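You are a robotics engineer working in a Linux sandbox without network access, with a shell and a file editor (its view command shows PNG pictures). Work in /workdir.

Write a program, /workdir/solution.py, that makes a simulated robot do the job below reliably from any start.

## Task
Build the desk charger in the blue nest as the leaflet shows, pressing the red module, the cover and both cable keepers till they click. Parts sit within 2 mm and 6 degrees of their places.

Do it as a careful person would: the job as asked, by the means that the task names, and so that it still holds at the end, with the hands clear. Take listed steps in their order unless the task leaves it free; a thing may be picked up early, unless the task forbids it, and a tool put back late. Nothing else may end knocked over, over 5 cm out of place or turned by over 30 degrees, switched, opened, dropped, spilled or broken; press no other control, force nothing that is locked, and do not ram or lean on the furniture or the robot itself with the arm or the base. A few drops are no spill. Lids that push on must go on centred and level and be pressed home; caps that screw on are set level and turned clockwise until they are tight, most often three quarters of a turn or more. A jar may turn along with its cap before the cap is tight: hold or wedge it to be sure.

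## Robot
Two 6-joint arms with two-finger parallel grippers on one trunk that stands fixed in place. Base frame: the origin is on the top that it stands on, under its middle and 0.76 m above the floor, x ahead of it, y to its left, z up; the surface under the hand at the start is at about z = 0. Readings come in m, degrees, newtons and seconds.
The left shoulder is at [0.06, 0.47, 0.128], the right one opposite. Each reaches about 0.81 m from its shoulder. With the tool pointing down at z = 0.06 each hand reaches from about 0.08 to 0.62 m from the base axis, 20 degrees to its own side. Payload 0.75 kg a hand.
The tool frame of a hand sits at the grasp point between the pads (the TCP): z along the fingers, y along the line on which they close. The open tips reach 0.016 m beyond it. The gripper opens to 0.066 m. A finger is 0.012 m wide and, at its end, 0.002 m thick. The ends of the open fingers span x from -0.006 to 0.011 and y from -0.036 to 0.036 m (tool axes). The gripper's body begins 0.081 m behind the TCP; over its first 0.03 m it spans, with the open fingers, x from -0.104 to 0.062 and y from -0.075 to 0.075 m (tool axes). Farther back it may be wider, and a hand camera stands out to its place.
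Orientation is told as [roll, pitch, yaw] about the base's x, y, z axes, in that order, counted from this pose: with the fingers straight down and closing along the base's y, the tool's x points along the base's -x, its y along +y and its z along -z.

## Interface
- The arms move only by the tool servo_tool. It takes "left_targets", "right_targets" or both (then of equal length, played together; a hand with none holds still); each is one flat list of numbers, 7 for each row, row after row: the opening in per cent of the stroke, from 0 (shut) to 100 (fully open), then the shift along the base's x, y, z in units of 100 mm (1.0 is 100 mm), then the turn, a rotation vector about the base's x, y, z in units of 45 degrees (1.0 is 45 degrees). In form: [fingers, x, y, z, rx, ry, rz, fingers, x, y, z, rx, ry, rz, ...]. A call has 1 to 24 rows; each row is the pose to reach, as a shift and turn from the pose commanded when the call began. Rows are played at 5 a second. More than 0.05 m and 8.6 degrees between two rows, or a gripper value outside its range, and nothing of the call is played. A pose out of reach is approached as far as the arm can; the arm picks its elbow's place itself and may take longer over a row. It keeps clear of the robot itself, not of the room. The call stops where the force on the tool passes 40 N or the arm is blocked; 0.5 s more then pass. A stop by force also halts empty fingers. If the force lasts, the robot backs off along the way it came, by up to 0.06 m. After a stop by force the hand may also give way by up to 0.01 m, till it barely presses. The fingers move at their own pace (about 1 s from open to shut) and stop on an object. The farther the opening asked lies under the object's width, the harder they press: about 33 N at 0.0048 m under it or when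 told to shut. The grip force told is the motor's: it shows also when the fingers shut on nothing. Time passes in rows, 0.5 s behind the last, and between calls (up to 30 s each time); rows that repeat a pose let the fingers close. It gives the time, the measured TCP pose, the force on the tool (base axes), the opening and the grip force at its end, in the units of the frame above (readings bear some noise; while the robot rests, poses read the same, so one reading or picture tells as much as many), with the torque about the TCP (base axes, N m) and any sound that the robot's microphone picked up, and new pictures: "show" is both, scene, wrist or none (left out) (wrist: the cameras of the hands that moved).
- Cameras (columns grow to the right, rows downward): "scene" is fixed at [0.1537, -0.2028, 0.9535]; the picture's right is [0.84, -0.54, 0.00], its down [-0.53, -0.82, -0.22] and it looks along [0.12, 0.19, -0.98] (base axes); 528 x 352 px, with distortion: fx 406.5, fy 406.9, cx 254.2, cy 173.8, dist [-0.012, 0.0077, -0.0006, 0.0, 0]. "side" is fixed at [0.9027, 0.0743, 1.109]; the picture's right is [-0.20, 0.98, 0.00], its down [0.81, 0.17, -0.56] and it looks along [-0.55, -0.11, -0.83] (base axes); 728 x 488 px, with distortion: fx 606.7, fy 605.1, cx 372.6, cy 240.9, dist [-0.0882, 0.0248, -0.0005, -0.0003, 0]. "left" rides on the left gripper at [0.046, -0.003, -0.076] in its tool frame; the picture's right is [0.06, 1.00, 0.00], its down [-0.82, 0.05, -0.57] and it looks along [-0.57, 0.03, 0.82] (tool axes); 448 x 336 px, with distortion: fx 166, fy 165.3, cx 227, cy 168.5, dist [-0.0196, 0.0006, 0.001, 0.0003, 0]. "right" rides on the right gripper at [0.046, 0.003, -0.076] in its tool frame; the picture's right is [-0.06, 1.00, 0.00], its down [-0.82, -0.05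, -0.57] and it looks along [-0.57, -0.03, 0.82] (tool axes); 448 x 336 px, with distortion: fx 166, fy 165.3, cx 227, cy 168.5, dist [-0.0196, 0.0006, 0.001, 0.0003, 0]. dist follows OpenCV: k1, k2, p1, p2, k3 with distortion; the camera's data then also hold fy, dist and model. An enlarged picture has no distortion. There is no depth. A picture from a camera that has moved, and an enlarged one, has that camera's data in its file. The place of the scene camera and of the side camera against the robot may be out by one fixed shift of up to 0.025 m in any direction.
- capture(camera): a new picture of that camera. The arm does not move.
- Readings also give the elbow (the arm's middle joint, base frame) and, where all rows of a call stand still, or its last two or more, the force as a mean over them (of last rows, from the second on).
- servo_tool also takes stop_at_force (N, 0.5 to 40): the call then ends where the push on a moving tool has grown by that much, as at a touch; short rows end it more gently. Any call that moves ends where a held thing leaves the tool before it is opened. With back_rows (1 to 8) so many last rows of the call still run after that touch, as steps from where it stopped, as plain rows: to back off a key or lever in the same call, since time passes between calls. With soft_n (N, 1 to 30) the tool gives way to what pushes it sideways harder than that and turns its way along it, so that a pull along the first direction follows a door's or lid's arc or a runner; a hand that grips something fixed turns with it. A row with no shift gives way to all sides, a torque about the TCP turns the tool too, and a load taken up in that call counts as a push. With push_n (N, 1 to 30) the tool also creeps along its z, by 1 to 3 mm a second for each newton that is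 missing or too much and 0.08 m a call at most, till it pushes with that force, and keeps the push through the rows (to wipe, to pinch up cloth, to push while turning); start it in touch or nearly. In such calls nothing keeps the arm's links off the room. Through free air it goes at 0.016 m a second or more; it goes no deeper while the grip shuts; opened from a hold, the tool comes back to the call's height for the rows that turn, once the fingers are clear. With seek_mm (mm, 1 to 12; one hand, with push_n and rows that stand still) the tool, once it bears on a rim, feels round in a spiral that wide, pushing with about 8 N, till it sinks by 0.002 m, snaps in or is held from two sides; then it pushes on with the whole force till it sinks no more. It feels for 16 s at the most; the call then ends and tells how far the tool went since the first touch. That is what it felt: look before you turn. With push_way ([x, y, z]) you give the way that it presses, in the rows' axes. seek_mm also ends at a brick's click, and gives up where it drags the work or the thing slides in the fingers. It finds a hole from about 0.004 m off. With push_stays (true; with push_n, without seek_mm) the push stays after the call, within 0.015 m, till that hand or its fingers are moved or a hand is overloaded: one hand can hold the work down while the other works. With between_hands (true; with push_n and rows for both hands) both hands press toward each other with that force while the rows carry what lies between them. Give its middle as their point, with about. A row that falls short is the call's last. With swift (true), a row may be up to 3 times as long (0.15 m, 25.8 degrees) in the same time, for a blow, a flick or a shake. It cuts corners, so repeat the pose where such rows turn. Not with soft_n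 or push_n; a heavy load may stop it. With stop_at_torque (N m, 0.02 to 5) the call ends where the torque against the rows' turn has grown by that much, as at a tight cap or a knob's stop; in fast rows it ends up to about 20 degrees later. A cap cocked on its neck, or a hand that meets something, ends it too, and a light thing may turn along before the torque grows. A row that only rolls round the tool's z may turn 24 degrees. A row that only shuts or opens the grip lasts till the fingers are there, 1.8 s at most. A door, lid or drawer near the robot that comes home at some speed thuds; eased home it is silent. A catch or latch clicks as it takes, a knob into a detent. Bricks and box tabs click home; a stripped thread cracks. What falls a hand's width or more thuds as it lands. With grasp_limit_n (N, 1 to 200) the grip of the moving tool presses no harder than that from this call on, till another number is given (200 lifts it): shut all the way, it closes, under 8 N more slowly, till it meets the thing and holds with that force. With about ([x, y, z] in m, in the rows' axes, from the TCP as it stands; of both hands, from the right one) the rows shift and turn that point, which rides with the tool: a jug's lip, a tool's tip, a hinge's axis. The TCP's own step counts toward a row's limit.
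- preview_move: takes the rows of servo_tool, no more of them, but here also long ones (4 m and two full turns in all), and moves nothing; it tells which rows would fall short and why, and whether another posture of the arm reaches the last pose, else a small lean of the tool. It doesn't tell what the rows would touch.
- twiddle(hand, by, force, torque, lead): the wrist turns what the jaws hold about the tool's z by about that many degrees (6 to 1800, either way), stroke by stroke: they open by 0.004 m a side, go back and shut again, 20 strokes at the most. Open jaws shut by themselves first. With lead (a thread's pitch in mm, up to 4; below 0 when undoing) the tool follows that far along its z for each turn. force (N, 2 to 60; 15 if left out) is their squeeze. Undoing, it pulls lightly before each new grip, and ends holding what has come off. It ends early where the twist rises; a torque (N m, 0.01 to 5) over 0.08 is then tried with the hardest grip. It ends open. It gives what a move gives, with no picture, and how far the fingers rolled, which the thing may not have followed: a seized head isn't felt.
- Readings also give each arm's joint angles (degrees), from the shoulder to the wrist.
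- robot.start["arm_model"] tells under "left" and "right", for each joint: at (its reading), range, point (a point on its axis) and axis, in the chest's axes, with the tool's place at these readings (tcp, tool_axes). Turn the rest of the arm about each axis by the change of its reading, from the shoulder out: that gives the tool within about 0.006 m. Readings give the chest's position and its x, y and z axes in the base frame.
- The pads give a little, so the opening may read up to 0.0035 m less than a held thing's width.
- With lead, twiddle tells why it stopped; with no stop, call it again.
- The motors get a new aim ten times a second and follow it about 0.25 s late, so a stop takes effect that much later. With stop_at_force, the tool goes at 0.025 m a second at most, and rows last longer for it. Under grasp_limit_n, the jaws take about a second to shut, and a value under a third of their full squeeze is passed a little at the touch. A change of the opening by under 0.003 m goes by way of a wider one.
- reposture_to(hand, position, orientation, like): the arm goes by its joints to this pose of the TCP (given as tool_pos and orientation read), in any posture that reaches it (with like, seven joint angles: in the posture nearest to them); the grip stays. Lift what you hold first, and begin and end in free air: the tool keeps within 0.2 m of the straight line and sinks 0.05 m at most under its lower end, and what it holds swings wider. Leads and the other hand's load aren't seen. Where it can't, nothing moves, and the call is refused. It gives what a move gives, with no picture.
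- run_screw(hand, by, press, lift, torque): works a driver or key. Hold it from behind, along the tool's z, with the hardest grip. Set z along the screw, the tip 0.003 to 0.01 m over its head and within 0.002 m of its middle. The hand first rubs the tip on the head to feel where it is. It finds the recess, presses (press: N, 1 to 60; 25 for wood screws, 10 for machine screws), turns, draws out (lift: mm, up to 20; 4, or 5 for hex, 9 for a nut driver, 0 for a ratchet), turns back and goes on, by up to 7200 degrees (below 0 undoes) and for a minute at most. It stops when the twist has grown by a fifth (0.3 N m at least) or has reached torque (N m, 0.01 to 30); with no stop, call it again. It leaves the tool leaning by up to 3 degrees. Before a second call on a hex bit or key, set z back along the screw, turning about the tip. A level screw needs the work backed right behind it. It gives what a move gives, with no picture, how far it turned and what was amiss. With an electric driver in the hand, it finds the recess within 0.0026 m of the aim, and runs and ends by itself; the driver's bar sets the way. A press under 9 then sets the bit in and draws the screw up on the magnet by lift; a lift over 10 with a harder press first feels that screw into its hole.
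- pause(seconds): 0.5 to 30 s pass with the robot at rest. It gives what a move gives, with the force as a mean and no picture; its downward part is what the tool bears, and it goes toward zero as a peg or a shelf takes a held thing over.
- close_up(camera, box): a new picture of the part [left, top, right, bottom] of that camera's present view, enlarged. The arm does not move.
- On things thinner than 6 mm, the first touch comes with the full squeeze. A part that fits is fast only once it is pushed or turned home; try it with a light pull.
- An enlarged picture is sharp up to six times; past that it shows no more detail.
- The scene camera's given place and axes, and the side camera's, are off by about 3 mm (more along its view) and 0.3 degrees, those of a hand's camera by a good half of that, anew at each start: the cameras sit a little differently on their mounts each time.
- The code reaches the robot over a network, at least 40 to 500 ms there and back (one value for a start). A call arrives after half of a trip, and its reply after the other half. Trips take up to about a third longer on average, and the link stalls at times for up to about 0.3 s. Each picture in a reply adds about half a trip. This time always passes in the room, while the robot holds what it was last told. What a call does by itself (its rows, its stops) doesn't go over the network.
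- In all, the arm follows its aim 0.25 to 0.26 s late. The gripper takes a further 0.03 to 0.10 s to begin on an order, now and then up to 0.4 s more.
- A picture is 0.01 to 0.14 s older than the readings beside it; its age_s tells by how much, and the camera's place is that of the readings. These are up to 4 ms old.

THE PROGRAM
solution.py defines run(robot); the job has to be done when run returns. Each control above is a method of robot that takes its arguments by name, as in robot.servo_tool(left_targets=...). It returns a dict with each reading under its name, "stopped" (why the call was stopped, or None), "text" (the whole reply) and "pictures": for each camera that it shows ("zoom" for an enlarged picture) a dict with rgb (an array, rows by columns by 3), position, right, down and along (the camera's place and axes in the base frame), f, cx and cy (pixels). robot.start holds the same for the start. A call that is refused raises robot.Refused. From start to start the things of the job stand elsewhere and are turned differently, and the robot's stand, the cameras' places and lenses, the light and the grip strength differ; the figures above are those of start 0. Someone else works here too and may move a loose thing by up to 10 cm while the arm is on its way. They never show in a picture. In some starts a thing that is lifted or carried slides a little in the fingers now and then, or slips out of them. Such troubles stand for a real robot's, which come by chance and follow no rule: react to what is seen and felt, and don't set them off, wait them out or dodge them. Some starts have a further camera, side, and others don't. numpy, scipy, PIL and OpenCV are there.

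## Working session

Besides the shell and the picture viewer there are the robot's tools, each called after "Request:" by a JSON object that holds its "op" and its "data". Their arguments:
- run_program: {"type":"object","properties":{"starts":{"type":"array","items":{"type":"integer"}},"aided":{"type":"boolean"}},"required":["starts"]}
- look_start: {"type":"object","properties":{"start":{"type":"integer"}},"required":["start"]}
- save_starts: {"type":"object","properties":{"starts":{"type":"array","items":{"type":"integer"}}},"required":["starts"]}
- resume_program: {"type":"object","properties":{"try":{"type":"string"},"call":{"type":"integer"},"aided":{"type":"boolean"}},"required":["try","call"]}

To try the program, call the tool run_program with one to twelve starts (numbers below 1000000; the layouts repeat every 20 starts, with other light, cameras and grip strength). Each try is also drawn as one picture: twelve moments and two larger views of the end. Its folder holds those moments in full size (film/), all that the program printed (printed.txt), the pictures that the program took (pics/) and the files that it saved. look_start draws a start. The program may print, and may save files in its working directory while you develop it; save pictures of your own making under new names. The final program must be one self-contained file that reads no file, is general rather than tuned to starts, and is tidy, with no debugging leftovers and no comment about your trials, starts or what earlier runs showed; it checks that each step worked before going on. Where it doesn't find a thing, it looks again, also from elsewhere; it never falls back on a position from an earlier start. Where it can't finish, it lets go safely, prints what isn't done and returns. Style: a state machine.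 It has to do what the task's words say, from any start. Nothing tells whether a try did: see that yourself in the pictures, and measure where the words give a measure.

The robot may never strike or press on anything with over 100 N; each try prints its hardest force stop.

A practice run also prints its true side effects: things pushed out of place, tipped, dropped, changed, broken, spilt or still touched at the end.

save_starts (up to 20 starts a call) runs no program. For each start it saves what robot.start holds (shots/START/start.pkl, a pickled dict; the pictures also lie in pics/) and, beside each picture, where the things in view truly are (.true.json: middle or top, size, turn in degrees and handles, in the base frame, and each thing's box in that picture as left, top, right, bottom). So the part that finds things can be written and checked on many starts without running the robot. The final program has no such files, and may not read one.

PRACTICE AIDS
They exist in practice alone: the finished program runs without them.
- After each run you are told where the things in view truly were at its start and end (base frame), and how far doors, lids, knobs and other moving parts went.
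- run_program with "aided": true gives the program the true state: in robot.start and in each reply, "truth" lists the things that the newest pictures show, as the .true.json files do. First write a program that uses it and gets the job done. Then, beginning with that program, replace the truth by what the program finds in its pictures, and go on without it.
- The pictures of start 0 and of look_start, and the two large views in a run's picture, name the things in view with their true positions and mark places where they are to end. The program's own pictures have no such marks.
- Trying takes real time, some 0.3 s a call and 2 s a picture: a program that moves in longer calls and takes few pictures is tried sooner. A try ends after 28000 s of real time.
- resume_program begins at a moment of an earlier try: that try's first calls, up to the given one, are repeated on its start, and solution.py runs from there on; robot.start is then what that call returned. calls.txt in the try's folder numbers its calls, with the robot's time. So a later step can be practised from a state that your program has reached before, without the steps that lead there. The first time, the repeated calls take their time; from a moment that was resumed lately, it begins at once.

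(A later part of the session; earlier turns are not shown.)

Request:
{"op": "run_program", "data": {"starts": [301,303,304,306,315,325,327,329,331,333,334,336], "aided": true}}

```text
start 301: the program ran to its end; ended at 1044 s after 571 calls; force stops 0; side effects: none; picture: runs/032_start301/film.png
truly, at the start (base frame, m): assembly nest middle [0.226, -0.028, 0.011], turned -85.0 degrees; lower housing middle [0.457, 0.09, 0.02], turned -90.0 degrees; main board middle [0.455, -0.15, 0.022], turned -90.0 degrees; mains inlet middle [0.515, 0.114, 0.011], turned -129.0 degrees; blue port block middle [0.507, -0.143, 0.011], turned 176.0 degrees; orange port block middle [0.206, -0.152, 0.011], turned -100.0 degrees; cooling block middle [0.275, -0.185, 0.005], turned -129.0 degrees; light guide middle [0.19, 0.098, 0.016], turned -177.0 degrees; control module middle [0.261, 0.133, 0.003], turned 7.0 degrees; top cover middle [0.457, -0.038, 0.018], turned -90.0 degrees; cable keeper middle [0.327, 0.021, 0.02], turned 179.0 degrees; cable keeper middle [0.369, -0.129, 0.02], turned -87.0 degrees; closing jig middle [0.33, 0.22, 0.021], turned -90.0 degrees; kit tray middle [0.395, -0.022, 0.006], turned -90.0 degrees; screwed charger board middle [0.475, 0.22, 0.02], turned -80.0 degrees; torn foam tray middle [0.446, -0.294, 0.01], turned -105.0 degrees
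truly, at the end (base frame, m): assembly nest middle [0.226, -0.028, 0.011], turned -85.0 degrees; lower housing middle [0.226, -0.027, 0.026], turned -85.0 degrees; main board middle [0.227, -0.028, 0.033], turned -85.0 degrees; mains inlet middle [0.222, 0.021, 0.033], turned -85.0 degrees; blue port block middle [0.243, -0.075, 0.033], turned -85.0 degrees; orange port block middle [0.218, -0.077, 0.033], turned -85.0 degrees; cooling block middle [0.227, -0.027, 0.033], turned 95.0 degrees; light guide middle [0.232, -0.054, 0.036], turned 166.0 degrees; control module middle [0.228, -0.041, 0.035], turned 95.0 degrees; top cover middle [0.226, -0.027, 0.042], turned -85.0 degrees; cable keeper middle [0.223, 0.005, 0.057], turned 95.0 degrees; cable keeper middle [0.225, -0.019, 0.057], turned 95.0 degrees; usb test plug middle [0.203, 0.525, 0.004], turned -90.0 degrees; fitted charger board middle [0.267, 0.436, 0.01], turned -105.0 degrees; electric screwdriver middle [0.268, -0.47, 0.02], turned -33.0 degrees; charger middle [0.278, 0.433, 0.01], turned -105.0 degrees
truly, parts that move: feeder side door turns from 0 (shut) to 110 (open) degrees: 0 at the start, 0 to 0 on the way, 0 at the end; tester power button slides from 0 (shut) to 3 (open) mm: -0 at the start, -0 to -0 on the way, -0 at the end
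PRACTICE DROP lower housing way [276.  -5.  87.]
lower housing: it has slipped out of the fingers
PRACTICE DROP mains inlet over [226.  18.  76.]
mains inlet: it has slipped out of the fingers
The charger is built.
END done 11 calls 571 t=1044 real=2063 cpu=151

start 303: the program ran to its end; ended at 1287 s after 669 calls; force stops 0; side effects: none; picture: runs/032_start303/film.png
truly, at the start (base frame, m): assembly nest middle [0.17, -0.093, 0.011], turned 160.0 degrees; lower housing middle [0.457, -0.01, 0.02], turned -90.0 degrees; main board middle [0.455, -0.25, 0.022], turned -90.0 degrees; mains inlet middle [0.437, 0.086, 0.011], turned -178.0 degrees; blue port block middle [0.384, -0.232, 0.023], turned 130.0 degrees; orange port block middle [0.371, -0.272, 0.023], turned 117.0 degrees; cooling block middle [0.521, 0.049, 0.005], turned -2.0 degrees; light guide middle [0.22, -0.257, 0.016], turned -73.0 degrees; control module middle [0.325, -0.002, 0.018], turned -90.0 degrees; top cover middle [0.457, -0.138, 0.018], turned -90.0 degrees; cable keeper middle [0.512, -0.251, 0.007], turned 164.0 degrees; cable keeper middle [0.262, -0.271, 0.008], turned -48.0 degrees; kit tray middle [0.395, -0.122, 0.006], turned -90.0 degrees; closing jig middle [0.33, 0.12, 0.021], turned -90.0 degrees; screwed charger board middle [0.475, 0.12, 0.02], turned -80.0 degrees; fitted charger board middle [0.291, 0.234, 0.01], turned -50.0 degrees
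truly, at the end (base frame, m): assembly nest middle [0.17, -0.093, 0.011], turned 160.0 degrees; lower housing middle [0.171, -0.093, 0.026], turned -20.0 degrees; main board middle [0.171, -0.093, 0.033], turned -20.0 degrees; mains inlet middle [0.125, -0.076, 0.033], turned -20.0 degrees; blue port block middle [0.221, -0.098, 0.033], turned -20.0 degrees; orange port block middle [0.212, -0.122, 0.033], turned -20.0 degrees; cooling block middle [0.17, -0.093, 0.033], turned 159.0 degrees; light guide middle [0.198, -0.099, 0.036], turned 177.0 degrees; control module middle [0.183, -0.098, 0.035], turned 160.0 degrees; top cover middle [0.171, -0.093, 0.042], turned -21.0 degrees; cable keeper middle [0.141, -0.082, 0.057], turned -21.0 degrees; cable keeper middle [0.163, -0.09, 0.057], turned -20.0 degrees; usb test plug middle [0.203, 0.425, 0.004], turned -90.0 degrees; tester power button middle [0.244, 0.475, 0.027], slid to -0.0 (shut 0.0, open 0.003); test button middle [0.244, 0.522, 0.027], slid to -0.0 (shut 0.0, open 0.003); fitted charger board middle [0.267, 0.336, 0.01], turned -105.0 degrees
truly, parts that move: tester power button slides from 0 (shut) to 3 (open) mm: -0 at the start, -0 to -0 on the way, -0 at the end; test button slides from 0 (shut) to 3 (open) mm: -0 at the start, -0 to -0 on the way, -0 at the end
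red module: the right hand was stopped on its way
PRACTICE DROP mains inlet over [121. -86.  83.]
mains inlet: it has slipped out of the fingers
The charger is built.
END done 11 calls 669 t=1287 real=2611 cpu=199

start 304: the program ran to its end; ended at 1327 s after 668 calls; force stops 0; side effects: none; picture: runs/032_start304/film.png
truly, at the start (base frame, m): assembly nest middle [0.184, -0.033, 0.011], turned -160.0 degrees; lower housing middle [0.457, 0.09, 0.02], turned -90.0 degrees; main board middle [0.47, -0.164, 0.023], turned -178.0 degrees; mains inlet middle [0.346, 0.147, 0.023], turned -65.0 degrees; blue port block middle [0.376, -0.173, 0.023], turned -24.0 degrees; orange port block middle [0.315, -0.219, 0.009], turned 99.0 degrees; cooling block middle [0.388, -0.055, 0.017], turned -63.0 degrees; light guide middle [0.278, 0.137, 0.016], turned 123.0 degrees; control module middle [0.225, 0.091, 0.003], turned -155.0 degrees; top cover middle [0.457, -0.038, 0.018], turned -90.0 degrees; cable keeper middle [0.232, -0.148, 0.008], turned -111.0 degrees; cable keeper middle [0.413, 0.203, 0.008], turned 65.0 degrees; closing jig middle [0.33, 0.22, 0.021], turned -90.0 degrees; screwed charger board middle [0.475, 0.22, 0.02], turned -80.0 degrees; torn foam tray middle [0.446, -0.294, 0.01], turned -105.0 degrees; screwed charger board middle [0.49, 0.31, 0.02], turned -110.0 degrees
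truly, at the end (base frame, m): assembly nest middle [0.184, -0.034, 0.011], turned -160.0 degrees; lower housing middle [0.185, -0.034, 0.026], turned 20.0 degrees; main board middle [0.185, -0.034, 0.033], turned 19.0 degrees; mains inlet middle [0.138, -0.051, 0.033], turned 20.0 degrees; blue port block middle [0.226, -0.006, 0.033], turned 20.0 degrees; orange port block middle [0.235, -0.03, 0.033], turned 20.0 degrees; cooling block middle [0.184, -0.034, 0.033], turned -161.0 degrees; light guide middle [0.209, -0.021, 0.036], turned 8.0 degrees; control module middle [0.197, -0.03, 0.035], turned -161.0 degrees; top cover middle [0.185, -0.034, 0.042], turned 20.0 degrees; cable keeper middle [0.154, -0.045, 0.057], turned 20.0 degrees; cable keeper middle [0.177, -0.037, 0.057], turned 20.0 degrees; usb test plug middle [0.203, 0.525, 0.004], turned -90.0 degrees; fitted charger board middle [0.267, 0.436, 0.01], turned -105.0 degrees; electric screwdriver middle [0.268, -0.47, 0.02], turned -33.0 degrees; charger middle [0.278, 0.433, 0.01], turned -105.0 degrees
truly, parts that move: feeder side door turns from 0 (shut) to 110 (open) degrees: 0 at the start, 0 to 0 on the way, 0 at the end
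PRACTICE DROP mains inlet over [140. -42.  81.]
mains inlet: it has slipped out of the fingers
mains inlet: something is in the way of the fingers
PRACTICE DROP top cover way [331. -35.  92.]
top cover: it has slipped out of the fingers
The charger is built.
END done 11 calls 668 t=1327 real=2499 cpu=224

start 306: the program ran to its end; ended at 1239 s after 499 calls; force stops 0; side effects: none; picture: runs/032_start306/film.png
truly, at the start (base frame, m): assembly nest middle [0.188, 0.125, 0.011], turned 29.0 degrees; lower housing middle [0.442, 0.213, 0.022], turned 48.0 degrees; main board middle [0.427, -0.034, 0.023], turned -3.0 degrees; mains inlet middle [0.332, 0.147, 0.023], turned 129.0 degrees; blue port block middle [0.296, 0.016, 0.023], turned -15.0 degrees; orange port block middle [0.52, 0.098, 0.011], turned 177.0 degrees; cooling block middle [0.265, -0.06, 0.005], turned -172.0 degrees; light guide middle [0.528, 0.187, 0.016], turned -79.0 degrees; control module middle [0.27, 0.237, 0.003], turned 180.0 degrees; top cover middle [0.457, 0.062, 0.018], turned -90.0 degrees; cable keeper middle [0.52, -0.006, 0.008], turned -153.0 degrees; cable keeper middle [0.397, 0.068, 0.02], turned 58.0 degrees; closing jig middle [0.33, 0.32, 0.021], turned -90.0 degrees; kit tray middle [0.395, 0.078, 0.006], turned -90.0 degrees; screwed charger board middle [0.475, 0.32, 0.02], turned -80.0 degrees; torn foam tray middle [0.446, -0.194, 0.01], turned -105.0 degrees
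truly, at the end (base frame, m): assembly nest middle [0.188, 0.125, 0.011], turned 29.0 degrees; lower housing middle [0.189, 0.125, 0.026], turned 29.0 degrees; main board middle [0.189, 0.125, 0.033], turned 29.0 degrees; mains inlet middle [0.241, 0.125, 0.047], turned 85.0 degrees; blue port block middle [0.296, 0.016, 0.023], turned -15.0 degrees; orange port block middle [0.52, 0.098, 0.011], turned 177.0 degrees; cooling block middle [0.189, 0.125, 0.033], turned -151.0 degrees; light guide middle [0.211, 0.142, 0.036], turned 39.0 degrees; control module middle [0.201, 0.131, 0.035], turned -152.0 degrees; top cover middle [0.457, 0.062, 0.018], turned -90.0 degrees; cable keeper middle [0.52, -0.006, 0.008], turned -153.0 degrees; cable keeper middle [0.397, 0.068, 0.02], turned 58.0 degrees; electric screwdriver middle [0.268, -0.37, 0.02], turned -33.0 degrees; fitted charger board middle [0.291, 0.434, 0.01], turned -50.0 degrees; usb test plug middle [0.203, 0.625, 0.004], turned -90.0 degrees; fitted charger board middle [0.267, 0.536, 0.01], turned -105.0 degrees
truly, parts that move: feeder side door turns from 0 (shut) to 110 (open) degrees: 0 at the start, 0 to 0 on the way, 0 at the end; direction switch slides from 0 (shut) to 12 (open) mm: 0 at the start, 0 to 0 on the way, 0 at the end; manual feed button slides from 0 (shut) to 3 (open) mm: -0 at the start, -0 to -0 on the way, -0 at the end
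PRACTICE DROP mains inlet way [241. 125.  88.]
mains inlet: it has slipped out of the fingers
mains inlet: it is nowhere to be seen
mains inlet: it is nowhere to be seen
Not fitted: mains inlet, orange port block, blue port block, top cover, first cable keeper, second cable keeper
END done 5 calls 499 t=1239 real=2312 cpu=384

start 315: the program ran to its end; ended at 1123 s after 624 calls; force stops 0; side effects: none; picture: runs/032_start315/film.png
truly, at the start (base frame, m): assembly nest middle [0.187, -0.093, 0.011], turned -118.0 degrees; lower housing middle [0.457, 0.09, 0.02], turned -90.0 degrees; main board middle [0.343, -0.123, 0.023], turned 83.0 degrees; mains inlet middle [0.273, 0.039, 0.011], turned -101.0 degrees; blue port block middle [0.516, 0.035, 0.011], turned 178.0 degrees; orange port block middle [0.467, -0.143, 0.022], turned -38.0 degrees; cooling block middle [0.179, 0.087, 0.005], turned 63.0 degrees; light guide middle [0.51, 0.215, 0.016], turned 82.0 degrees; control module middle [0.417, 0.229, 0.003], turned 147.0 degrees; top cover middle [0.457, -0.038, 0.018], turned -90.0 degrees; cable keeper middle [0.389, 0.17, 0.007], turned 68.0 degrees; cable keeper middle [0.252, 0.149, 0.008], turned 117.0 degrees; kit tray middle [0.395, -0.022, 0.006], turned -90.0 degrees; closing jig middle [0.33, 0.22, 0.021], turned -90.0 degrees; screwed charger board middle [0.475, 0.22, 0.02], turned -80.0 degrees; torn foam tray middle [0.446, -0.294, 0.01], turned -105.0 degrees
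truly, at the end (base frame, m): assembly nest middle [0.187, -0.093, 0.011], turned -118.0 degrees; lower housing middle [0.187, -0.093, 0.026], turned 62.0 degrees; main board middle [0.187, -0.093, 0.033], turned 62.0 degrees; mains inlet middle [0.163, -0.136, 0.033], turned 62.0 degrees; blue port block middle [0.198, -0.044, 0.033], turned 62.0 degrees; orange port block middle [0.221, -0.056, 0.033], turned 62.0 degrees; cooling block middle [0.187, -0.094, 0.033], turned -119.0 degrees; light guide middle [0.196, -0.067, 0.036], turned 42.0 degrees; control module middle [0.193, -0.081, 0.035], turned -119.0 degrees; top cover middle [0.187, -0.093, 0.042], turned 62.0 degrees; cable keeper middle [0.171, -0.121, 0.057], turned -119.0 degrees; cable keeper middle [0.183, -0.1, 0.057], turned -118.0 degrees; usb test plug middle [0.203, 0.525, 0.004], turned -90.0 degrees; electric screwdriver middle [0.268, -0.47, 0.02], turned -33.0 degrees; charger middle [0.278, 0.433, 0.01], turned -105.0 degrees
truly, parts that move: feeder side door turns from 0 (shut) to 110 (open) degrees: 0 at the start, 0 to 0 on the way, 0 at the end
PRACTICE DROP mains inlet over [ 163. -134.   81.]
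mains inlet: it has slipped out of the fingers
PRACTICE DROP first cable keeper way [201. -25. 102.]
first cable keeper: it has slipped out of the fingers
The charger is built.
END done 11 calls 624 t=1123 real=2378 cpu=171

start 325: the program ran to its end; ended at 1498 s after 844 calls; force stops 0; side effects: none; picture: runs/032_start325/film.png
truly, at the start (base frame, m): assembly nest middle [0.188, -0.106, 0.011], turned -112.0 degrees; lower housing middle [0.446, -0.02, 0.022], turned -16.0 degrees; main board middle [0.455, -0.25, 0.022], turned -90.0 degrees; mains inlet middle [0.414, 0.086, 0.011], turned -151.0 degrees; blue port block middle [0.262, -0.266, 0.011], turned 136.0 degrees; orange port block middle [0.521, -0.161, 0.011], turned 145.0 degrees; cooling block middle [0.385, -0.157, 0.017], turned -18.0 degrees; light guide middle [0.22, 0.042, 0.016], turned -46.0 degrees; control module middle [0.27, -0.08, 0.003], turned -12.0 degrees; top cover middle [0.457, -0.138, 0.018], turned -90.0 degrees; cable keeper middle [0.534, 0.102, 0.008], turned 161.0 degrees; cable keeper middle [0.266, -0.375, 0.008], turned 106.0 degrees; closing jig middle [0.33, 0.12, 0.021], turned -90.0 degrees; kit tray middle [0.395, -0.122, 0.006], turned -90.0 degrees; feeder side door middle [0.445, -0.559, 0.271], turned to 0.0 degrees (shut 0.0, open 110.0); screwed charger board middle [0.475, 0.12, 0.02], turned -80.0 degrees
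truly, at the end (base frame, m): assembly nest middle [0.188, -0.106, 0.011], turned -112.0 degrees; lower housing middle [0.188, -0.107, 0.026], turned -112.0 degrees; main board middle [0.188, -0.107, 0.033], turned -112.0 degrees; mains inlet middle [0.206, -0.062, 0.033], turned -112.0 degrees; blue port block middle [0.182, -0.157, 0.033], turned -112.0 degrees; orange port block middle [0.158, -0.147, 0.033], turned -112.0 degrees; cooling block middle [0.188, -0.105, 0.033], turned -113.0 degrees; light guide middle [0.182, -0.133, 0.036], turned 9.0 degrees; control module middle [0.183, -0.118, 0.036], turned -112.0 degrees; top cover middle [0.188, -0.107, 0.042], turned -112.0 degrees; cable keeper middle [0.2, -0.077, 0.057], turned 68.0 degrees; cable keeper middle [0.191, -0.1, 0.057], turned -112.0 degrees; usb test plug middle [0.203, 0.425, 0.004], turned -90.0 degrees; tester power button middle [0.244, 0.475, 0.027], slid to -0.0 (shut 0.0, open 0.003); test button middle [0.244, 0.522, 0.027], slid to -0.0 (shut 0.0, open 0.003); fitted charger board middle [0.267, 0.336, 0.01], turned -105.0 degrees
truly, parts that move: feeder side door turns from 0 (shut) to 110 (open) degrees: 0 at the start, 0 to 0 on the way, 0 at the end; tester power button slides from 0 (shut) to 3 (open) mm: -0 at the start, -0 to -0 on the way, -0 at the end; test button slides from 0 (shut) to 3 (open) mm: -0 at the start, -0 to -0 on the way, -0 at the end; direction switch slides from 0 (shut) to 12 (open) mm: 0 at the start, 0 to 0 on the way, 0 at the end
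lower housing: it is no longer where it was seen
PRACTICE DROP light guide over [ 186. -130.   71.]
light guide: it has slipped out of the fingers
red module: it does not go in
top cover: something is in the way of the fingers
top cover: the fingers did not close on it as planned
PRACTICE DROP first cable keeper way [ 220. -219.   99.]
first cable keeper: it has slipped out of the fingers
The charger is built.
END done 11 calls 844 t=1498 real=3308 cpu=218

start 327: the program ran to its end; ended at 1066 s after 571 calls; force stops 0; side effects: none; picture: runs/032_start327/film.png
truly, at the start (base frame, m): assembly nest middle [0.179, -0.134, 0.011], turned 105.0 degrees; lower housing middle [0.457, 0.04, 0.02], turned -90.0 degrees; main board middle [0.308, -0.26, 0.02], turned -28.0 degrees; mains inlet middle [0.222, 0.046, 0.011], turned -92.0 degrees; blue port block middle [0.345, -0.148, 0.023], turned -165.0 degrees; orange port block middle [0.346, -0.082, 0.023], turned -73.0 degrees; cooling block middle [0.506, -0.225, 0.012], turned 180.0 degrees; light guide middle [0.177, 0.031, 0.016], turned 112.0 degrees; control module middle [0.325, 0.048, 0.018], turned -90.0 degrees; top cover middle [0.457, -0.088, 0.018], turned -90.0 degrees; cable keeper middle [0.275, 0.092, 0.008], turned 34.0 degrees; cable keeper middle [0.469, -0.186, 0.019], turned -88.0 degrees; feeder side door middle [0.445, -0.509, 0.271], turned to 0.0 degrees (shut 0.0, open 110.0); closing jig middle [0.33, 0.17, 0.021], turned -90.0 degrees; kit tray middle [0.395, -0.072, 0.006], turned -90.0 degrees; screwed charger board middle [0.475, 0.17, 0.02], turned -80.0 degrees
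truly, at the end (base frame, m): assembly nest middle [0.179, -0.134, 0.011], turned 105.0 degrees; lower housing middle [0.179, -0.133, 0.026], turned -76.0 degrees; main board middle [0.179, -0.133, 0.033], turned -75.0 degrees; mains inlet middle [0.167, -0.086, 0.033], turned -76.0 degrees; blue port block middle [0.203, -0.177, 0.033], turned -76.0 degrees; orange port block middle [0.178, -0.184, 0.033], turned -76.0 degrees; cooling block middle [0.179, -0.132, 0.033], turned 105.0 degrees; light guide middle [0.19, -0.158, 0.036], turned -45.0 degrees; control module middle [0.182, -0.146, 0.035], turned -75.0 degrees; top cover middle [0.179, -0.133, 0.042], turned -76.0 degrees; cable keeper middle [0.177, -0.126, 0.057], turned -76.0 degrees; cable keeper middle [0.171, -0.102, 0.057], turned 104.0 degrees; usb test plug middle [0.203, 0.475, 0.004], turned -90.0 degrees; fitted charger board middle [0.267, 0.386, 0.01], turned -105.0 degrees; tester power button middle [0.244, 0.525, 0.027], slid to -0.0 (shut 0.0, open 0.003); charger middle [0.278, 0.383, 0.01], turned -105.0 degrees
truly, parts that move: feeder side door turns from 0 (shut) to 110 (open) degrees: 0 at the start, 0 to 0 on the way, 0 at the end; manual feed button slides from 0 (shut) to 3 (open) mm: -0 at the start, -0 to -0 on the way, -0 at the end; tester power button slides from 0 (shut) to 3 (open) mm: -0 at the start, -0 to -0 on the way, -0 at the end; direction switch slides from 0 (shut) to 12 (open) mm: 0 at the start, 0 to 0 on the way, 0 at the end
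PRACTICE DROP cooling block way [ 206. -207.   74.]
cooling block: it has slipped out of the fingers
PRACTICE DROP first cable keeper over [ 165. -114.   91.]
first cable keeper: it has slipped out of the fingers
The charger is built.
END done 11 calls 571 t=1066 real=2288 cpu=186

start 329: the program ran to its end; ended at 1260 s after 653 calls; force stops 0; side effects: none; picture: runs/032_start329/film.png
truly, at the start (base frame, m): assembly nest middle [0.182, 0.048, 0.011], turned -84.0 degrees; lower housing middle [0.457, 0.19, 0.02], turned -90.0 degrees; main board middle [0.455, -0.05, 0.022], turned -90.0 degrees; mains inlet middle [0.515, -0.073, 0.011], turned -63.0 degrees; blue port block middle [0.34, 0.096, 0.023], turned -159.0 degrees; orange port block middle [0.376, 0.138, 0.023], turned -13.0 degrees; cooling block middle [0.379, -0.042, 0.021], turned -90.0 degrees; light guide middle [0.194, 0.237, 0.016], turned -78.0 degrees; control module middle [0.409, 0.303, 0.003], turned -143.0 degrees; top cover middle [0.457, 0.062, 0.018], turned -90.0 degrees; cable keeper middle [0.237, 0.316, 0.008], turned 63.0 degrees; cable keeper middle [0.343, -0.077, 0.02], turned -147.0 degrees; feeder side door middle [0.445, -0.359, 0.271], turned to 0.0 degrees (shut 0.0, open 110.0); kit tray middle [0.395, 0.078, 0.006], turned -90.0 degrees; torn foam tray middle [0.446, -0.194, 0.01], turned -105.0 degrees; closing jig middle [0.33, 0.32, 0.021], turned -90.0 degrees
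truly, at the end (base frame, m): assembly nest middle [0.182, 0.048, 0.011], turned -84.0 degrees; lower housing middle [0.181, 0.048, 0.026], turned -84.0 degrees; main board middle [0.181, 0.048, 0.033], turned -84.0 degrees; mains inlet middle [0.176, 0.096, 0.033], turned -84.0 degrees; blue port block middle [0.199, 0.001, 0.033], turned -84.0 degrees; orange port block middle [0.174, -0.002, 0.033], turned -84.0 degrees; cooling block middle [0.181, 0.049, 0.033], turned -84.0 degrees; light guide middle [0.188, 0.021, 0.036], turned 172.0 degrees; control module middle [0.183, 0.035, 0.035], turned 96.0 degrees; top cover middle [0.181, 0.048, 0.042], turned -84.0 degrees; cable keeper middle [0.181, 0.056, 0.057], turned 96.0 degrees; cable keeper middle [0.178, 0.079, 0.057], turned -84.0 degrees; electric screwdriver middle [0.268, -0.37, 0.02], turned -33.0 degrees
truly, parts that move: feeder side door turns from 0 (shut) to 110 (open) degrees: 0 at the start, 0 to 0 on the way, 0 at the end; direction switch slides from 0 (shut) to 12 (open) mm: 0 at the start, 0 to 0 on the way, 0 at the end
main board: something is in the way of the fingers
PRACTICE DROP light guide way [191. 108.  82.]
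light guide: it has slipped out of the fingers
PRACTICE DROP cooling block over [174.  49.  71.]
cooling block: it has slipped out of the fingers
The charger is built.
END done 11 calls 653 t=1260 real=2475 cpu=188

start 331: the program ran to its end; ended at 1123 s after 530 calls; force stops 0; side effects: none; picture: runs/032_start331/film.png
truly, at the start (base frame, m): assembly nest middle [0.195, 0.067, 0.011], turned 174.0 degrees; lower housing middle [0.435, 0.219, 0.022], turned 178.0 degrees; main board middle [0.455, -0.05, 0.022], turned -90.0 degrees; mains inlet middle [0.227, 0.198, 0.011], turned -109.0 degrees; blue port block middle [0.365, 0.003, 0.023], turned -26.0 degrees; orange port block middle [0.518, -0.057, 0.011], turned 20.0 degrees; cooling block middle [0.27, -0.098, 0.005], turned -150.0 degrees; light guide middle [0.269, -0.034, 0.006], turned 90.0 degrees; control module middle [0.213, 0.25, 0.003], turned -116.0 degrees; top cover middle [0.457, 0.062, 0.018], turned -90.0 degrees; cable keeper middle [0.218, -0.093, 0.008], turned 174.0 degrees; cable keeper middle [0.399, 0.114, 0.02], turned 168.0 degrees; torn foam tray middle [0.446, -0.194, 0.01], turned -105.0 degrees; kit tray middle [0.395, 0.078, 0.006], turned -90.0 degrees; feeder side door middle [0.445, -0.359, 0.271], turned to 0.0 degrees (shut 0.0, open 110.0); closing jig middle [0.33, 0.32, 0.021], turned -90.0 degrees
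truly, at the end (base frame, m): assembly nest middle [0.195, 0.067, 0.011], turned 174.0 degrees; lower housing middle [0.195, 0.066, 0.026], turned -6.0 degrees; main board middle [0.194, 0.066, 0.033], turned -5.0 degrees; mains inlet middle [0.146, 0.071, 0.033], turned -5.0 degrees; blue port block middle [0.245, 0.074, 0.033], turned -5.0 degrees; orange port block middle [0.242, 0.049, 0.033], turned -5.0 degrees; cooling block middle [0.193, 0.066, 0.033], turned 175.0 degrees; light guide middle [0.221, 0.068, 0.036], turned 3.0 degrees; control module middle [0.207, 0.065, 0.035], turned 174.0 degrees; top cover middle [0.195, 0.066, 0.042], turned -5.0 degrees; cable keeper middle [0.187, 0.067, 0.057], turned -5.0 degrees; cable keeper middle [0.163, 0.069, 0.057], turned -5.0 degrees; electric screwdriver middle [0.268, -0.37, 0.02], turned -33.0 degrees; fitted charger board middle [0.291, 0.434, 0.01], turned -50.0 degrees
truly, parts that move: feeder side door turns from 0 (shut) to 110 (open) degrees: 0 at the start, 0 to 0 on the way, 0 at the end; direction switch slides from 0 (shut) to 12 (open) mm: 0 at the start, 0 to 0 on the way, 0 at the end
PRACTICE DROP lower housing over [192.  68.  79.]
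lower housing: it has slipped out of the fingers
PRACTICE DROP first cable keeper over [188.  59.  95.]
first cable keeper: it has slipped out of the fingers
The charger is built.
END done 11 calls 530 t=1122 real=2220 cpu=145

start 333: the program ran to its end; ended at 993 s after 556 calls; force stops 0; side effects: none; picture: runs/032_start333/film.png
truly, at the start (base frame, m): assembly nest middle [0.23, 0.089, 0.011], turned -92.0 degrees; lower housing middle [0.457, 0.19, 0.02], turned -90.0 degrees; main board middle [0.455, -0.05, 0.022], turned -90.0 degrees; mains inlet middle [0.334, 0.084, 0.023], turned -92.0 degrees; blue port block middle [0.223, -0.059, 0.011], turned -101.0 degrees; orange port block middle [0.384, -0.014, 0.023], turned 99.0 degrees; cooling block middle [0.267, -0.07, 0.005], turned 163.0 degrees; light guide middle [0.327, -0.042, 0.024], turned 39.0 degrees; control module middle [0.269, 0.221, 0.003], turned -40.0 degrees; top cover middle [0.457, 0.062, 0.018], turned -90.0 degrees; cable keeper middle [0.319, 0.136, 0.02], turned -59.0 degrees; cable keeper middle [0.316, -0.111, 0.011], turned 151.0 degrees; closing jig middle [0.33, 0.32, 0.021], turned -90.0 degrees; screwed charger board middle [0.475, 0.32, 0.02], turned -80.0 degrees; feeder side door middle [0.445, -0.359, 0.271], turned to 0.0 degrees (shut 0.0, open 110.0); kit tray middle [0.395, 0.078, 0.006], turned -90.0 degrees
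truly, at the end (base frame, m): assembly nest middle [0.23, 0.089, 0.011], turned -92.0 degrees; lower housing middle [0.23, 0.089, 0.026], turned 89.0 degrees; main board middle [0.231, 0.088, 0.033], turned 89.0 degrees; mains inlet middle [0.229, 0.04, 0.033], turned 89.0 degrees; blue port block middle [0.218, 0.138, 0.033], turned 89.0 degrees; orange port block middle [0.244, 0.137, 0.033], turned 89.0 degrees; cooling block middle [0.231, 0.087, 0.033], turned -91.0 degrees; light guide middle [0.227, 0.115, 0.036], turned 43.0 degrees; control module middle [0.231, 0.101, 0.035], turned -92.0 degrees; top cover middle [0.23, 0.089, 0.042], turned 89.0 degrees; cable keeper middle [0.23, 0.057, 0.057], turned -91.0 degrees; cable keeper middle [0.23, 0.081, 0.057], turned -91.0 degrees; direction switch middle [0.242, -0.478, 0.02], slid to 0.0 (shut 0.0, open 0.012); electric screwdriver middle [0.268, -0.37, 0.02], turned -33.0 degrees; fitted charger board middle [0.291, 0.434, 0.01], turned -50.0 degrees; usb test plug middle [0.203, 0.625, 0.004], turned -90.0 degrees
truly, parts that move: feeder side door turns from 0 (shut) to 110 (open) degrees: 0 at the start, 0 to 0 on the way, 0 at the end; direction switch slides from 0 (shut) to 12 (open) mm: 0 at the start, 0 to 0 on the way, 0 at the end
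PRACTICE DROP light guide over [228. 114.  73.]
light guide: it has slipped out of the fingers
PRACTICE DROP orange port block way [363.   3.  85.]
orange port block: it has slipped out of the fingers
The charger is built.
END done 11 calls 556 t=993 real=2209 cpu=154

start 334: the program ran to its end; ended at 1181 s after 584 calls; force stops 0; side effects: none; picture: runs/032_start334/film.png
truly, at the start (base frame, m): assembly nest middle [0.175, -0.053, 0.011], turned -106.0 degrees; lower housing middle [0.457, 0.14, 0.02], turned -90.0 degrees; main board middle [0.503, -0.095, 0.02], turned 91.0 degrees; mains inlet middle [0.223, 0.091, 0.011], turned 179.0 degrees; blue port block middle [0.322, 0.129, 0.023], turned 176.0 degrees; orange port block middle [0.283, 0.145, 0.011], turned -93.0 degrees; cooling block middle [0.507, 0.091, 0.009], turned -180.0 degrees; light guide middle [0.519, -0.029, 0.016], turned 147.0 degrees; control module middle [0.349, 0.214, 0.003], turned 160.0 degrees; top cover middle [0.457, 0.012, 0.018], turned -90.0 degrees; cable keeper middle [0.348, -0.158, 0.011], turned 180.0 degrees; cable keeper middle [0.364, 0.139, 0.02], turned -105.0 degrees; closing jig middle [0.33, 0.27, 0.021], turned -90.0 degrees; kit tray middle [0.395, 0.028, 0.006], turned -90.0 degrees; torn foam tray middle [0.446, -0.244, 0.01], turned -105.0 degrees; screwed charger board middle [0.475, 0.27, 0.02], turned -80.0 degrees
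truly, at the end (base frame, m): assembly nest middle [0.175, -0.053, 0.011], turned -106.0 degrees; lower housing middle [0.175, -0.054, 0.026], turned 74.0 degrees; main board middle [0.175, -0.054, 0.033], turned 74.0 degrees; mains inlet middle [0.162, -0.101, 0.033], turned 74.0 degrees; blue port block middle [0.176, -0.003, 0.033], turned 74.0 degrees; orange port block middle [0.201, -0.01, 0.033], turned 74.0 degrees; cooling block middle [0.175, -0.054, 0.033], turned -106.0 degrees; light guide middle [0.179, -0.027, 0.036], turned 73.0 degrees; control module middle [0.179, -0.041, 0.035], turned 74.0 degrees; top cover middle [0.175, -0.054, 0.042], turned 75.0 degrees; cable keeper middle [0.173, -0.061, 0.057], turned 74.0 degrees; cable keeper middle [0.167, -0.084, 0.057], turned 75.0 degrees; electric screwdriver middle [0.268, -0.42, 0.02], turned -33.0 degrees; usb test plug middle [0.203, 0.575, 0.004], turned -90.0 degrees; fitted charger board middle [0.267, 0.486, 0.01], turned -105.0 degrees; fitted charger board middle [0.291, 0.384, 0.01], turned -50.0 degrees
truly, parts that move: feeder side door turns from 0 (shut) to 110 (open) degrees: 0 at the start, 0 to 0 on the way, 0 at the end
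PRACTICE DROP blue port block way [212.  37.  87.]
blue port block: it has slipped out of the fingers
PRACTICE DROP top cover way [420.  12.  88.]
top cover: it has slipped out of the fingers
The charger is built.
END done 11 calls 584 t=1181 real=2360 cpu=176

start 336: the program ran to its end; ended at 1126 s after 628 calls; force stops 0; side effects: none; picture: runs/032_start336/film.png
truly, at the start (base frame, m): assembly nest middle [0.175, -0.026, 0.011], turned -96.0 degrees; lower housing middle [0.457, 0.09, 0.02], turned -90.0 degrees; main board middle [0.288, 0.006, 0.021], turned 47.0 degrees; mains inlet middle [0.342, -0.112, 0.023], turned 54.0 degrees; blue port block middle [0.277, -0.173, 0.011], turned 3.0 degrees; orange port block middle [0.397, -0.007, 0.023], turned 93.0 degrees; cooling block middle [0.206, -0.148, 0.005], turned -71.0 degrees; light guide middle [0.215, 0.097, 0.016], turned -84.0 degrees; control module middle [0.256, 0.119, 0.003], turned 5.0 degrees; top cover middle [0.457, -0.038, 0.018], turned -90.0 degrees; cable keeper middle [0.26, -0.257, 0.008], turned -27.0 degrees; cable keeper middle [0.299, 0.144, 0.02], turned 101.0 degrees; feeder side door middle [0.445, -0.459, 0.271], turned to 0.0 degrees (shut 0.0, open 110.0); kit tray middle [0.395, -0.022, 0.006], turned -90.0 degrees; torn foam tray middle [0.446, -0.294, 0.01], turned -105.0 degrees; closing jig middle [0.33, 0.22, 0.021], turned -90.0 degrees
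truly, at the end (base frame, m): assembly nest middle [0.175, -0.026, 0.011], turned -96.0 degrees; lower housing middle [0.175, -0.026, 0.026], turned 84.0 degrees; main board middle [0.175, -0.026, 0.033], turned 84.0 degrees; mains inlet middle [0.17, -0.074, 0.033], turned 84.0 degrees; blue port block middle [0.167, 0.024, 0.033], turned 85.0 degrees; orange port block middle [0.193, 0.021, 0.033], turned 84.0 degrees; cooling block middle [0.175, -0.028, 0.033], turned -96.0 degrees; light guide middle [0.174, 0.001, 0.036], turned -100.0 degrees; control module middle [0.176, -0.013, 0.035], turned -96.0 degrees; top cover middle [0.175, -0.026, 0.042], turned 84.0 degrees; cable keeper middle [0.174, -0.034, 0.057], turned 85.0 degrees; cable keeper middle [0.172, -0.058, 0.057], turned 84.0 degrees; usb test plug middle [0.203, 0.525, 0.004], turned -90.0 degrees; electric screwdriver middle [0.268, -0.47, 0.02], turned -33.0 degrees; fitted charger board middle [0.267, 0.436, 0.01], turned -105.0 degrees
truly, parts that move: feeder side door turns from 0 (shut) to 110 (open) degrees: 0 at the start, 0 to 0 on the way, 0 at the end; direction switch slides from 0 (shut) to 12 (open) mm: 0 at the start, 0 to 0 on the way, 0 at the end
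PRACTICE DROP cooling block over [187. -25.  69.]
cooling block: it has slipped out of the fingers
PRACTICE DROP red module way [206. 117.  80.]
red module: it has slipped out of the fingers
The charger is built.
END done 11 calls 628 t=1126 real=2230 cpu=180
```

```bash
cd /workdir; grep -A60 "PRACTICE DROP" runs/032_start306/log.txt | sed -E 's/ +/ /g' | grep -v "KEEPER\|track" | cut -c1-120 | head -40; echo; grep -B14 -A6 "in the way" runs/032_start329/log.txt | sed -E 's/ +/ /g' | cut -c1-150
```

```text
>> PRACTICE DROP mains inlet way [241. 125. 88.]
 mv 233 l free to [146.14 101.6 90.87] miss [-1.26 -0.64 -0.37] F [-0.7 -1.5 0.1] w 0.0
STATE 233 mains inlet align t=471 real=910
>> mains inlet: it has slipped out of the fingers
STATE 234 mains inlet recover t=471 real=912
 mv 235 l cont to [147.08 100.49 122.66] miss [ 0.91 -0.97 1.7 ] F [ 1.9 -4.7 0.7] w 0.0
STATE 235 mains inlet review t=474 real=915
 mv 237 l free to [-111.35 370.75 198.85] miss [-1.91 1.84 1.09] F [ 1.4 -0.4 -1.4] w 0.0
 nest [188.11 125.6 10.45] moved [ 0.45 0.1 0.1 -0. -0.03 0.36]
 mv 247 l free to [192.58 119.07 175.88] miss [-1.51 0.7 -0.08] F [-3.8 8.6 -4.2] w 66.3
 nest [187.67 125.73 10.46] moved [-0.45 0.13 0. 0. 0. -0.06]
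STATE 248 mains inlet inspect t=489 real=941
 mv 249 l free to [171.1 136.28 95.79] miss [ 1.59 -0.37 0.62] F [0. 1.9 0.7] w 66.3
 misfit [ 0.48 -0.17 0.33 -0.02 0.08 -0.1 ]
 misfit [ 0.49 0.09 -0.26 -0.08 0.13 -0.73]
 misfit [-0.01 -0.12 0.05 0.07 -0.07 0.43]
 misfit [ 0.29 -0.39 -0.19 -0.02 -0.18 0.02]
 misfit [ 0.18 -0.09 -0.21 -0.17 -0.35 -0.23]
STATE 250 mains inlet find t=493 real=949
 mv 251 l free to [123.43 115.95 86.27] miss [-0.65 1.66 -2.45] F [-0.8 1. -3.3] w 66.3
 mv 253 l free to [179.26 111.46 113.04] miss [ 1.63 -0.39 0.42] F [ 3. -5.2 0. ] w 66.3
 lose INLET [145. 101. 33.]
STATE 254 mains inlet search t=505 real=981
 mv 256 l free to [-110.29 368.92 200.79] miss [-0.81 -0.13 2.99] F [ 0.9 -1. 1.1] w 66.3
 nest [187.51 125.72 10.46] moved [0.03 0.01 0.01 0. 0. 0.01]
STATE 265 mains inlet find t=517 real=1025
STATE 265 mains inlet search t=517 real=1025
 nest [187.55 125.74 10.46] moved [0.02 0.01 0. 0. 0. 0.01]
 enter INLET [381. 46. 23.] yaw -9 tilt 93
STATE 274 mains inlet find t=517 real=1075
 mv 276 l free to [378.68 53.86 83.58] miss [ 0.95 1.73 -0.23] F [-0.4 1.6 -0.2] w 66.3
 mv 278 l free to [373.19 46.82 84.1 ] miss [0.3 1.33 0.45] F [-5. 8.2 -2.9] w 66.3
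 lose INLET [381. 46. 23.]
STATE 279 mains inlet search t=567 real=1116
 enter INLET [188. 126. 26.] yaw 0 tilt 0
STATE 279 mains inlet find t=567 real=1116
 mv 280 l free to [179.19 127.15 86.26] miss [-0.51 -0.3 -0.41] F [ 1.3 -0.6 -0.7] w 66.3
 mv 283 l free to [138.84 134.41 83.71] miss [-1.57 0.05 -1.92] F [-0.3 0.3 -2.3] w 66.3
 mv 285 l free to [144.68 111.57 87.23] miss [ 1.67 -0.33 -0.48] F [ 0.8 -0.4 -1.9] w 66.3
 lose INLET [188. 126. 26.]

 mv 84 r free to [435.59 -57.09 104.32] miss [-1.88 0.26 -0.01] F [ 0. 0.1 -0.8] w 65.6
 adopt 0085 BOARD [455.12 -53.29 24.18] yaw -90.4 tilt 0.2 sup [0.55 0.56] z [23.8 24.08]
 misfit [125.36 260.42 -9.92 0.04 0.17 -5.74]
STATE 85 main board choose t=170 real=350
 plan 0.48 right w 21.8 final lean 15/15 tip [-21.05 -0. 5.2 ] goal [184.15 47.25 22.81]
STATE 85 main board pick t=170 real=350
 mv 86 r free to [453.64 -33.91 66.08] miss [-1.5 -0.31 -0.92] F [-1.9 -2.6 -1.6] w 31.1
 track 0087 BOARD OK sup [0.43 0.58] inn [ 1.09 1.53 1.03 -0.03 0.21 -0.03] z 2.8
 mv 88 r free to [455.34 -31.63 54.71] miss [-0.78 0.69 3.17] F [-4. -3.1 -0.8] w 31.1
 mv 89 r free to [455.85 -31.72 52.7 ] miss [-0.26 0.59 1.16] F [4.6 5.2 0.8] w 31.1
 mv 90 r free to [457.2 -30.47 41.04] miss [1.04 1.85 5.5 ] F [2.9 4.3 4.8] w 30.8
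 mv 91 r free to [456.9 -30.67 40.94] miss [0.74 1.65 5.39] F [-6.5 -5.7 0.6] w 31.1
 mv 92 r free to [456.98 -30.85 40.94] miss [0.83 1.47 5.4 ] F [5.6 5.7 3.6] w 31.0
 mv 93 r free to [457.1 -30.85 40.75] miss [0.94 1.47 5.21] F [4.4 3.3 3.7] w 30.9
>> main board: something is in the way of the fingers
STATE 93 main board recover t=185 real=381
 mv 94 r cont to [455.89 -31.35 66.81] miss [-1.21 -0.5 -3.95] F [ 8.7 9.5 -0.3] w 31.0
STATE 94 main board review t=188 real=387
 mv 96 r free to [-112.3 -377.9 201.56] miss [ 0.19 -0.4 1.89] F [0.7 1.2 1.4] w 31.0
 track top TRAY OK sup [0.7] inn [-0.21 -0.39 2.31 0.58 -0.14 0.31] z 2.6
 nest [183.08 47.64 10.39] moved [-0.5 0.05 0.05 -0. 0.01 -0.15]
```

```bash
cd /workdir; grep -B10 -A3 "in the way\|did not close\|no longer" runs/032_start325/log.txt | sed -E 's/ +/ /g' | cut -c1-150; grep -n "STATE.*red module" runs/032_start325/log.txt | grep -v insert | cut -c1-80
```

```text
STATE 30 lower housing find t=41 real=150
 mv 31 r free to [408.24 -49.42 110.89] miss [-2.9 -0.72 -1.41] F [-6.6 -8.5 -2.4] w 66.2
 mv 34 r free to [447.31 -51.15 116.63] miss [-0.52 0.41 -0.06] F [1.2 1.3 0.2] w 66.2
 adopt 0035 HOUSING [442.54 -18.52 22.39] yaw -16.0 tilt 0.5 sup [0.72 0.73] z [21.73 22.51]
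 misfit [ 179.89 -204.8 -3.54 -0.22 0.48 -83.53]
STATE 35 lower housing choose t=71 real=196
 plan 1.13 right w 58 final lean 15/15 tip [0.39 0. 8.55] goal [ 184.54 -106.48 15.94]
STATE 35 lower housing pick t=71 real=201
 mv 37 r free to [440.95 -18.57 74.3 ] miss [-0.83 -0.65 5.14] F [-13.6 -19.3 -2. ] w 66.2
 track 0038 HOUSING NO sup [0.12 0.26] inn [-3.56 -7.16 0.65 -0.41 -0.5 1.63] z 4.0
>> lower housing: it is no longer where it was seen
STATE 38 lower housing recover t=80 real=217
 mv 39 r cont to [439.81 -18.96 105.69] miss [-1.15 -0.4 1.38] F [ -9.6 -13.7 -2.7] w 66.2
STATE 39 lower housing review t=83 real=221
--
STATE 616 top cover choose t=1116 real=2479
 plan 13.93 right w 58 final lean 2/0 tip [ 0. -0. 16.] goal [ 185.98 -107.58 34.22]
STATE 616 top cover pick t=1116 real=2479
 mv 618 r free to [ 485.28 -392.4 65.38] miss [0.89 0.74 1.45] F [-1.2 -0.7 0. ] w 65.7
 track 0619 COVER OK sup [0.46 0.46] inn [ 0.12 0.5 -0.45 -0.75 0.14 0.13] z 2.3
 mv 620 r free to [ 483.11 -393.07 46.14] miss [-1.35 -0.42 -1.75] F [-6.1 -0.6 -2. ] w 65.7
 mv 621 r free to [ 484.92 -392.58 36.06] miss [0.53 0.05 4.17] F [2.5 0.4 6.8] w 66.1
 mv 622 r free to [ 485.11 -392.58 36.25] miss [0.73 0.05 4.36] F [-0.2 -0.1 7. ] w 66.1
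 mv 623 r free to [ 485.21 -392.49 36.45] miss [0.83 0.15 4.56] F [-8. -1.6 4. ] w 66.0
 mv 624 r free to [ 485.31 -392.48 36.35] miss [0.93 0.15 4.46] F [-2.6 -0.5 4.7] w 66.0
>> top cover: something is in the way of the fingers
STATE 624 top cover recover t=1134 real=2512
 mv 625 r cont to [ 484.52 -392.77 64.58] miss [-0.8 -0.29 -1.76] F [-3.4 -1.3 -2.8] w 65.8
STATE 625 top cover review t=1137 real=2516
--
STATE 652 top cover pick t=1175 real=2605
 mv 654 r free to [ 485.49 -392.66 63.28] miss [ 0.73 0.02 -0.61] F [ 3. -0.5 0.2] w 65.8
 track 0655 COVER OK sup [0.46 0.46] inn [-0.01 0.62 -0.13 -0.21 0.26 0.01] z 1.2
 mv 656 r free to [ 483.27 -393.51 46.89] miss [-1.58 -1.22 -0.99] F [-5.8 -1.2 -2.7] w 65.8
 mv 657 r free to [ 485.98 -392.21 48.27] miss [1.13 0.08 0.39] F [ 2.6 0.3 -1.4] w 65.8
 mv 658 r free to [ 485.07 -392.91 36.2 ] miss [ 0.21 -0.62 4.33] F [4. 0.2 6.3] w 65.8
 mv 659 r free to [ 485.07 -392.91 36.3 ] miss [ 0.21 -0.62 4.42] F [-5.2 -0.4 3.2] w 65.5
 mv 660 r free to [ 485.17 -392.91 36.3 ] miss [ 0.31 -0.62 4.42] F [-3.5 -1.2 3.6] w 65.8
 mv 661 r free to [ 485.37 -392.92 36.3 ] miss [ 0.51 -0.62 4.42] F [-1.9 -1.5 4.4] w 65.8
 lose COVER [ 484. -394. 9.]
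>> top cover: the fingers did not close on it as planned
STATE 663 top cover recover t=1200 real=2652
 mv 664 r cont to [ 483.68 -392.51 66.13] miss [-1.29 -0.89 -0.67] F [-2.7 -0.7 -2. ] w 65.8
STATE 664 top cover review t=1203 real=2655
373:STATE 294 red module find t=531 real=1124
379:STATE 300 red module choose t=548 real=1153
381:STATE 300 red module pick t=548 real=1159
391:STATE 311 red module carry t=572 real=1207
393:STATE 312 red module put_down t=576 real=1215
400:STATE 319 red module find t=587 real=1234
406:STATE 325 red module choose t=603 real=1261
408:STATE 325 red module pick t=603 real=1269
419:STATE 337 red module carry t=630 real=1310
421:STATE 339 red module align t=637 real=1323
470:STATE 361 red module align t=671 real=1433
521:STATE 385 red module align t=708 real=1549
573:STATE 410 red module align t=747 real=1667
623:STATE 432 red module recover t=781 real=1764
625:STATE 433 red module carry t=785 real=1772
627:STATE 435 red module put_down t=791 real=1786
634:STATE 442 red module review t=802 real=1805
640:STATE 458 red module inspect t=816 real=1840
653:STATE 460 red module find t=819 real=1847
659:STATE 465 red module choose t=833 real=1871
661:STATE 465 red module pick t=833 real=1878
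672:STATE 478 red module carry t=865 real=1926
674:STATE 480 red module align t=873 real=1943
696:STATE 492 red module check t=891 real=1993
708:STATE 496 red module accept t=899 real=2010
```

```bash
cd /workdir; grep -n "COVER\|STATE.*top cover" runs/032_start325/log.txt | sed -E 's/ +/ /g' | cut -c1-150 | head -40; ls runs/032_start325/v/*p.jpg
```

```text
19: enter COVER [ 483. -395. 8.] yaw 74 tilt 9
894:STATE 605 top cover inspect t=1093 real=2432
915:STATE 607 top cover find t=1096 real=2438
920: adopt 0616 COVER [ 483.56 -395.04 8.85] yaw -105.0 tilt 2.1 sup [0.43 0.46 0.44] z [8.14 6.33 6.04]
922:STATE 616 top cover choose t=1116 real=2479
924:STATE 616 top cover pick t=1116 real=2479
926: track 0619 COVER OK sup [0.46 0.46] inn [ 0.12 0.5 -0.45 -0.75 0.14 0.13] z 2.3
933:STATE 624 top cover recover t=1134 real=2512
935:STATE 625 top cover review t=1137 real=2516
941:STATE 641 top cover inspect t=1151 real=2555
962:STATE 643 top cover find t=1154 real=2561
967: adopt 0652 COVER [ 484.25 -394.86 8.82] yaw -104.8 tilt 1.7 sup [0.44 0.46 0.43] z [9.83 4.22 5.66]
969:STATE 652 top cover choose t=1175 real=2604
971:STATE 652 top cover pick t=1175 real=2605
973: track 0655 COVER OK sup [0.46 0.46] inn [-0.01 0.62 -0.13 -0.21 0.26 0.01] z 1.2
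980: lose COVER [ 484. -394. 9.]
982:STATE 663 top cover recover t=1200 real=2652
984:STATE 664 top cover review t=1203 real=2655
988: enter COVER [ 454. -139. 22.] yaw -90 tilt 1
991:STATE 680 top cover inspect t=1220 real=2694
1012:STATE 682 top cover find t=1223 real=2702
1015: adopt 0686 COVER [ 453.48 -138.52 20.38] yaw -89.6 tilt 1.3 sup [0.84 0.71] z [17.97 20.7 ]
1017:STATE 686 top cover choose t=1233 real=2717
1019:STATE 686 top cover pick t=1233 real=2717
1021: track 0688 COVER OK sup [0.89 0.89] inn [ 1.5 0.06 -1.72 -0.73 -0.62 -0.21] z 3.7
1026: track 0694 COVER OK sup [0.82 0.82] inn [ 0.32 -0.01 -0.05 -0.49 -0.63 -0.04] z 1.2
1027:STATE 694 top cover carry t=1248 real=2744
1029:STATE 695 top cover align t=1252 real=2752
1030: track 0696 COVER OK sup [0.86 0.86] inn [ 0.02 -0.04 0.14 -0.03 -0.03 -0.06] z 0.6
1032: track 0698 COVER OK sup [0.81 0.81] inn [-0. 0.01 0.1 -0.05 0.16 -0.05] z 0.5
1037: track 0700 COVER OK sup [0.87 0.87] inn [ 0. 0.03 0.06 0.02 -0.11 -0.03] z 0.4
1043: track 0703 COVER OK sup [0.79 0.79] inn [-0.13 0.23 0.18 -0.13 0.18 -0.02] z 2.1
1045:STATE 703 top cover insert t=1262 real=2781
1062:STATE 713 top cover check t=1284 real=2850
1066: track 0715 COVER OK sup [0.75 0.75] inn [ 0.16 -0.75 -0.61 -0.82 -1.06 0.44] z 1.4
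1070: track 0717 COVER OK sup [0.74 0.75] inn [ 1.06 0.35 1.24 1.54 0.19 -0.28] z 4.2
1072:STATE 717 top cover accept t=1291 real=2863
1108: track 0755 COVER OK sup [0.77] inn [-0.2 -0.47 0.45 -0.19 0.47 0.04] z 2.3
1110: track 0755 COVER OK sup [0.77 0.82] inn [ 0.01 -0.34 0.42 -0.35 -0.23 0.07] z 1.6
1147: track 0792 COVER NO sup [0.75] inn [ 0.78 0.04 0.2 -1.36 -4.26 0.26] z 11.4
runs/032_start325/v/0018p.jpg
runs/032_start325/v/0053p.jpg
runs/032_start325/v/0180p.jpg
runs/032_start325/v/0456p.jpg
runs/032_start325/v/0639p.jpg
runs/032_start325/v/0678p.jpg
runs/032_start325/v/0751p.jpg
runs/032_start325/v/0773p.jpg
```

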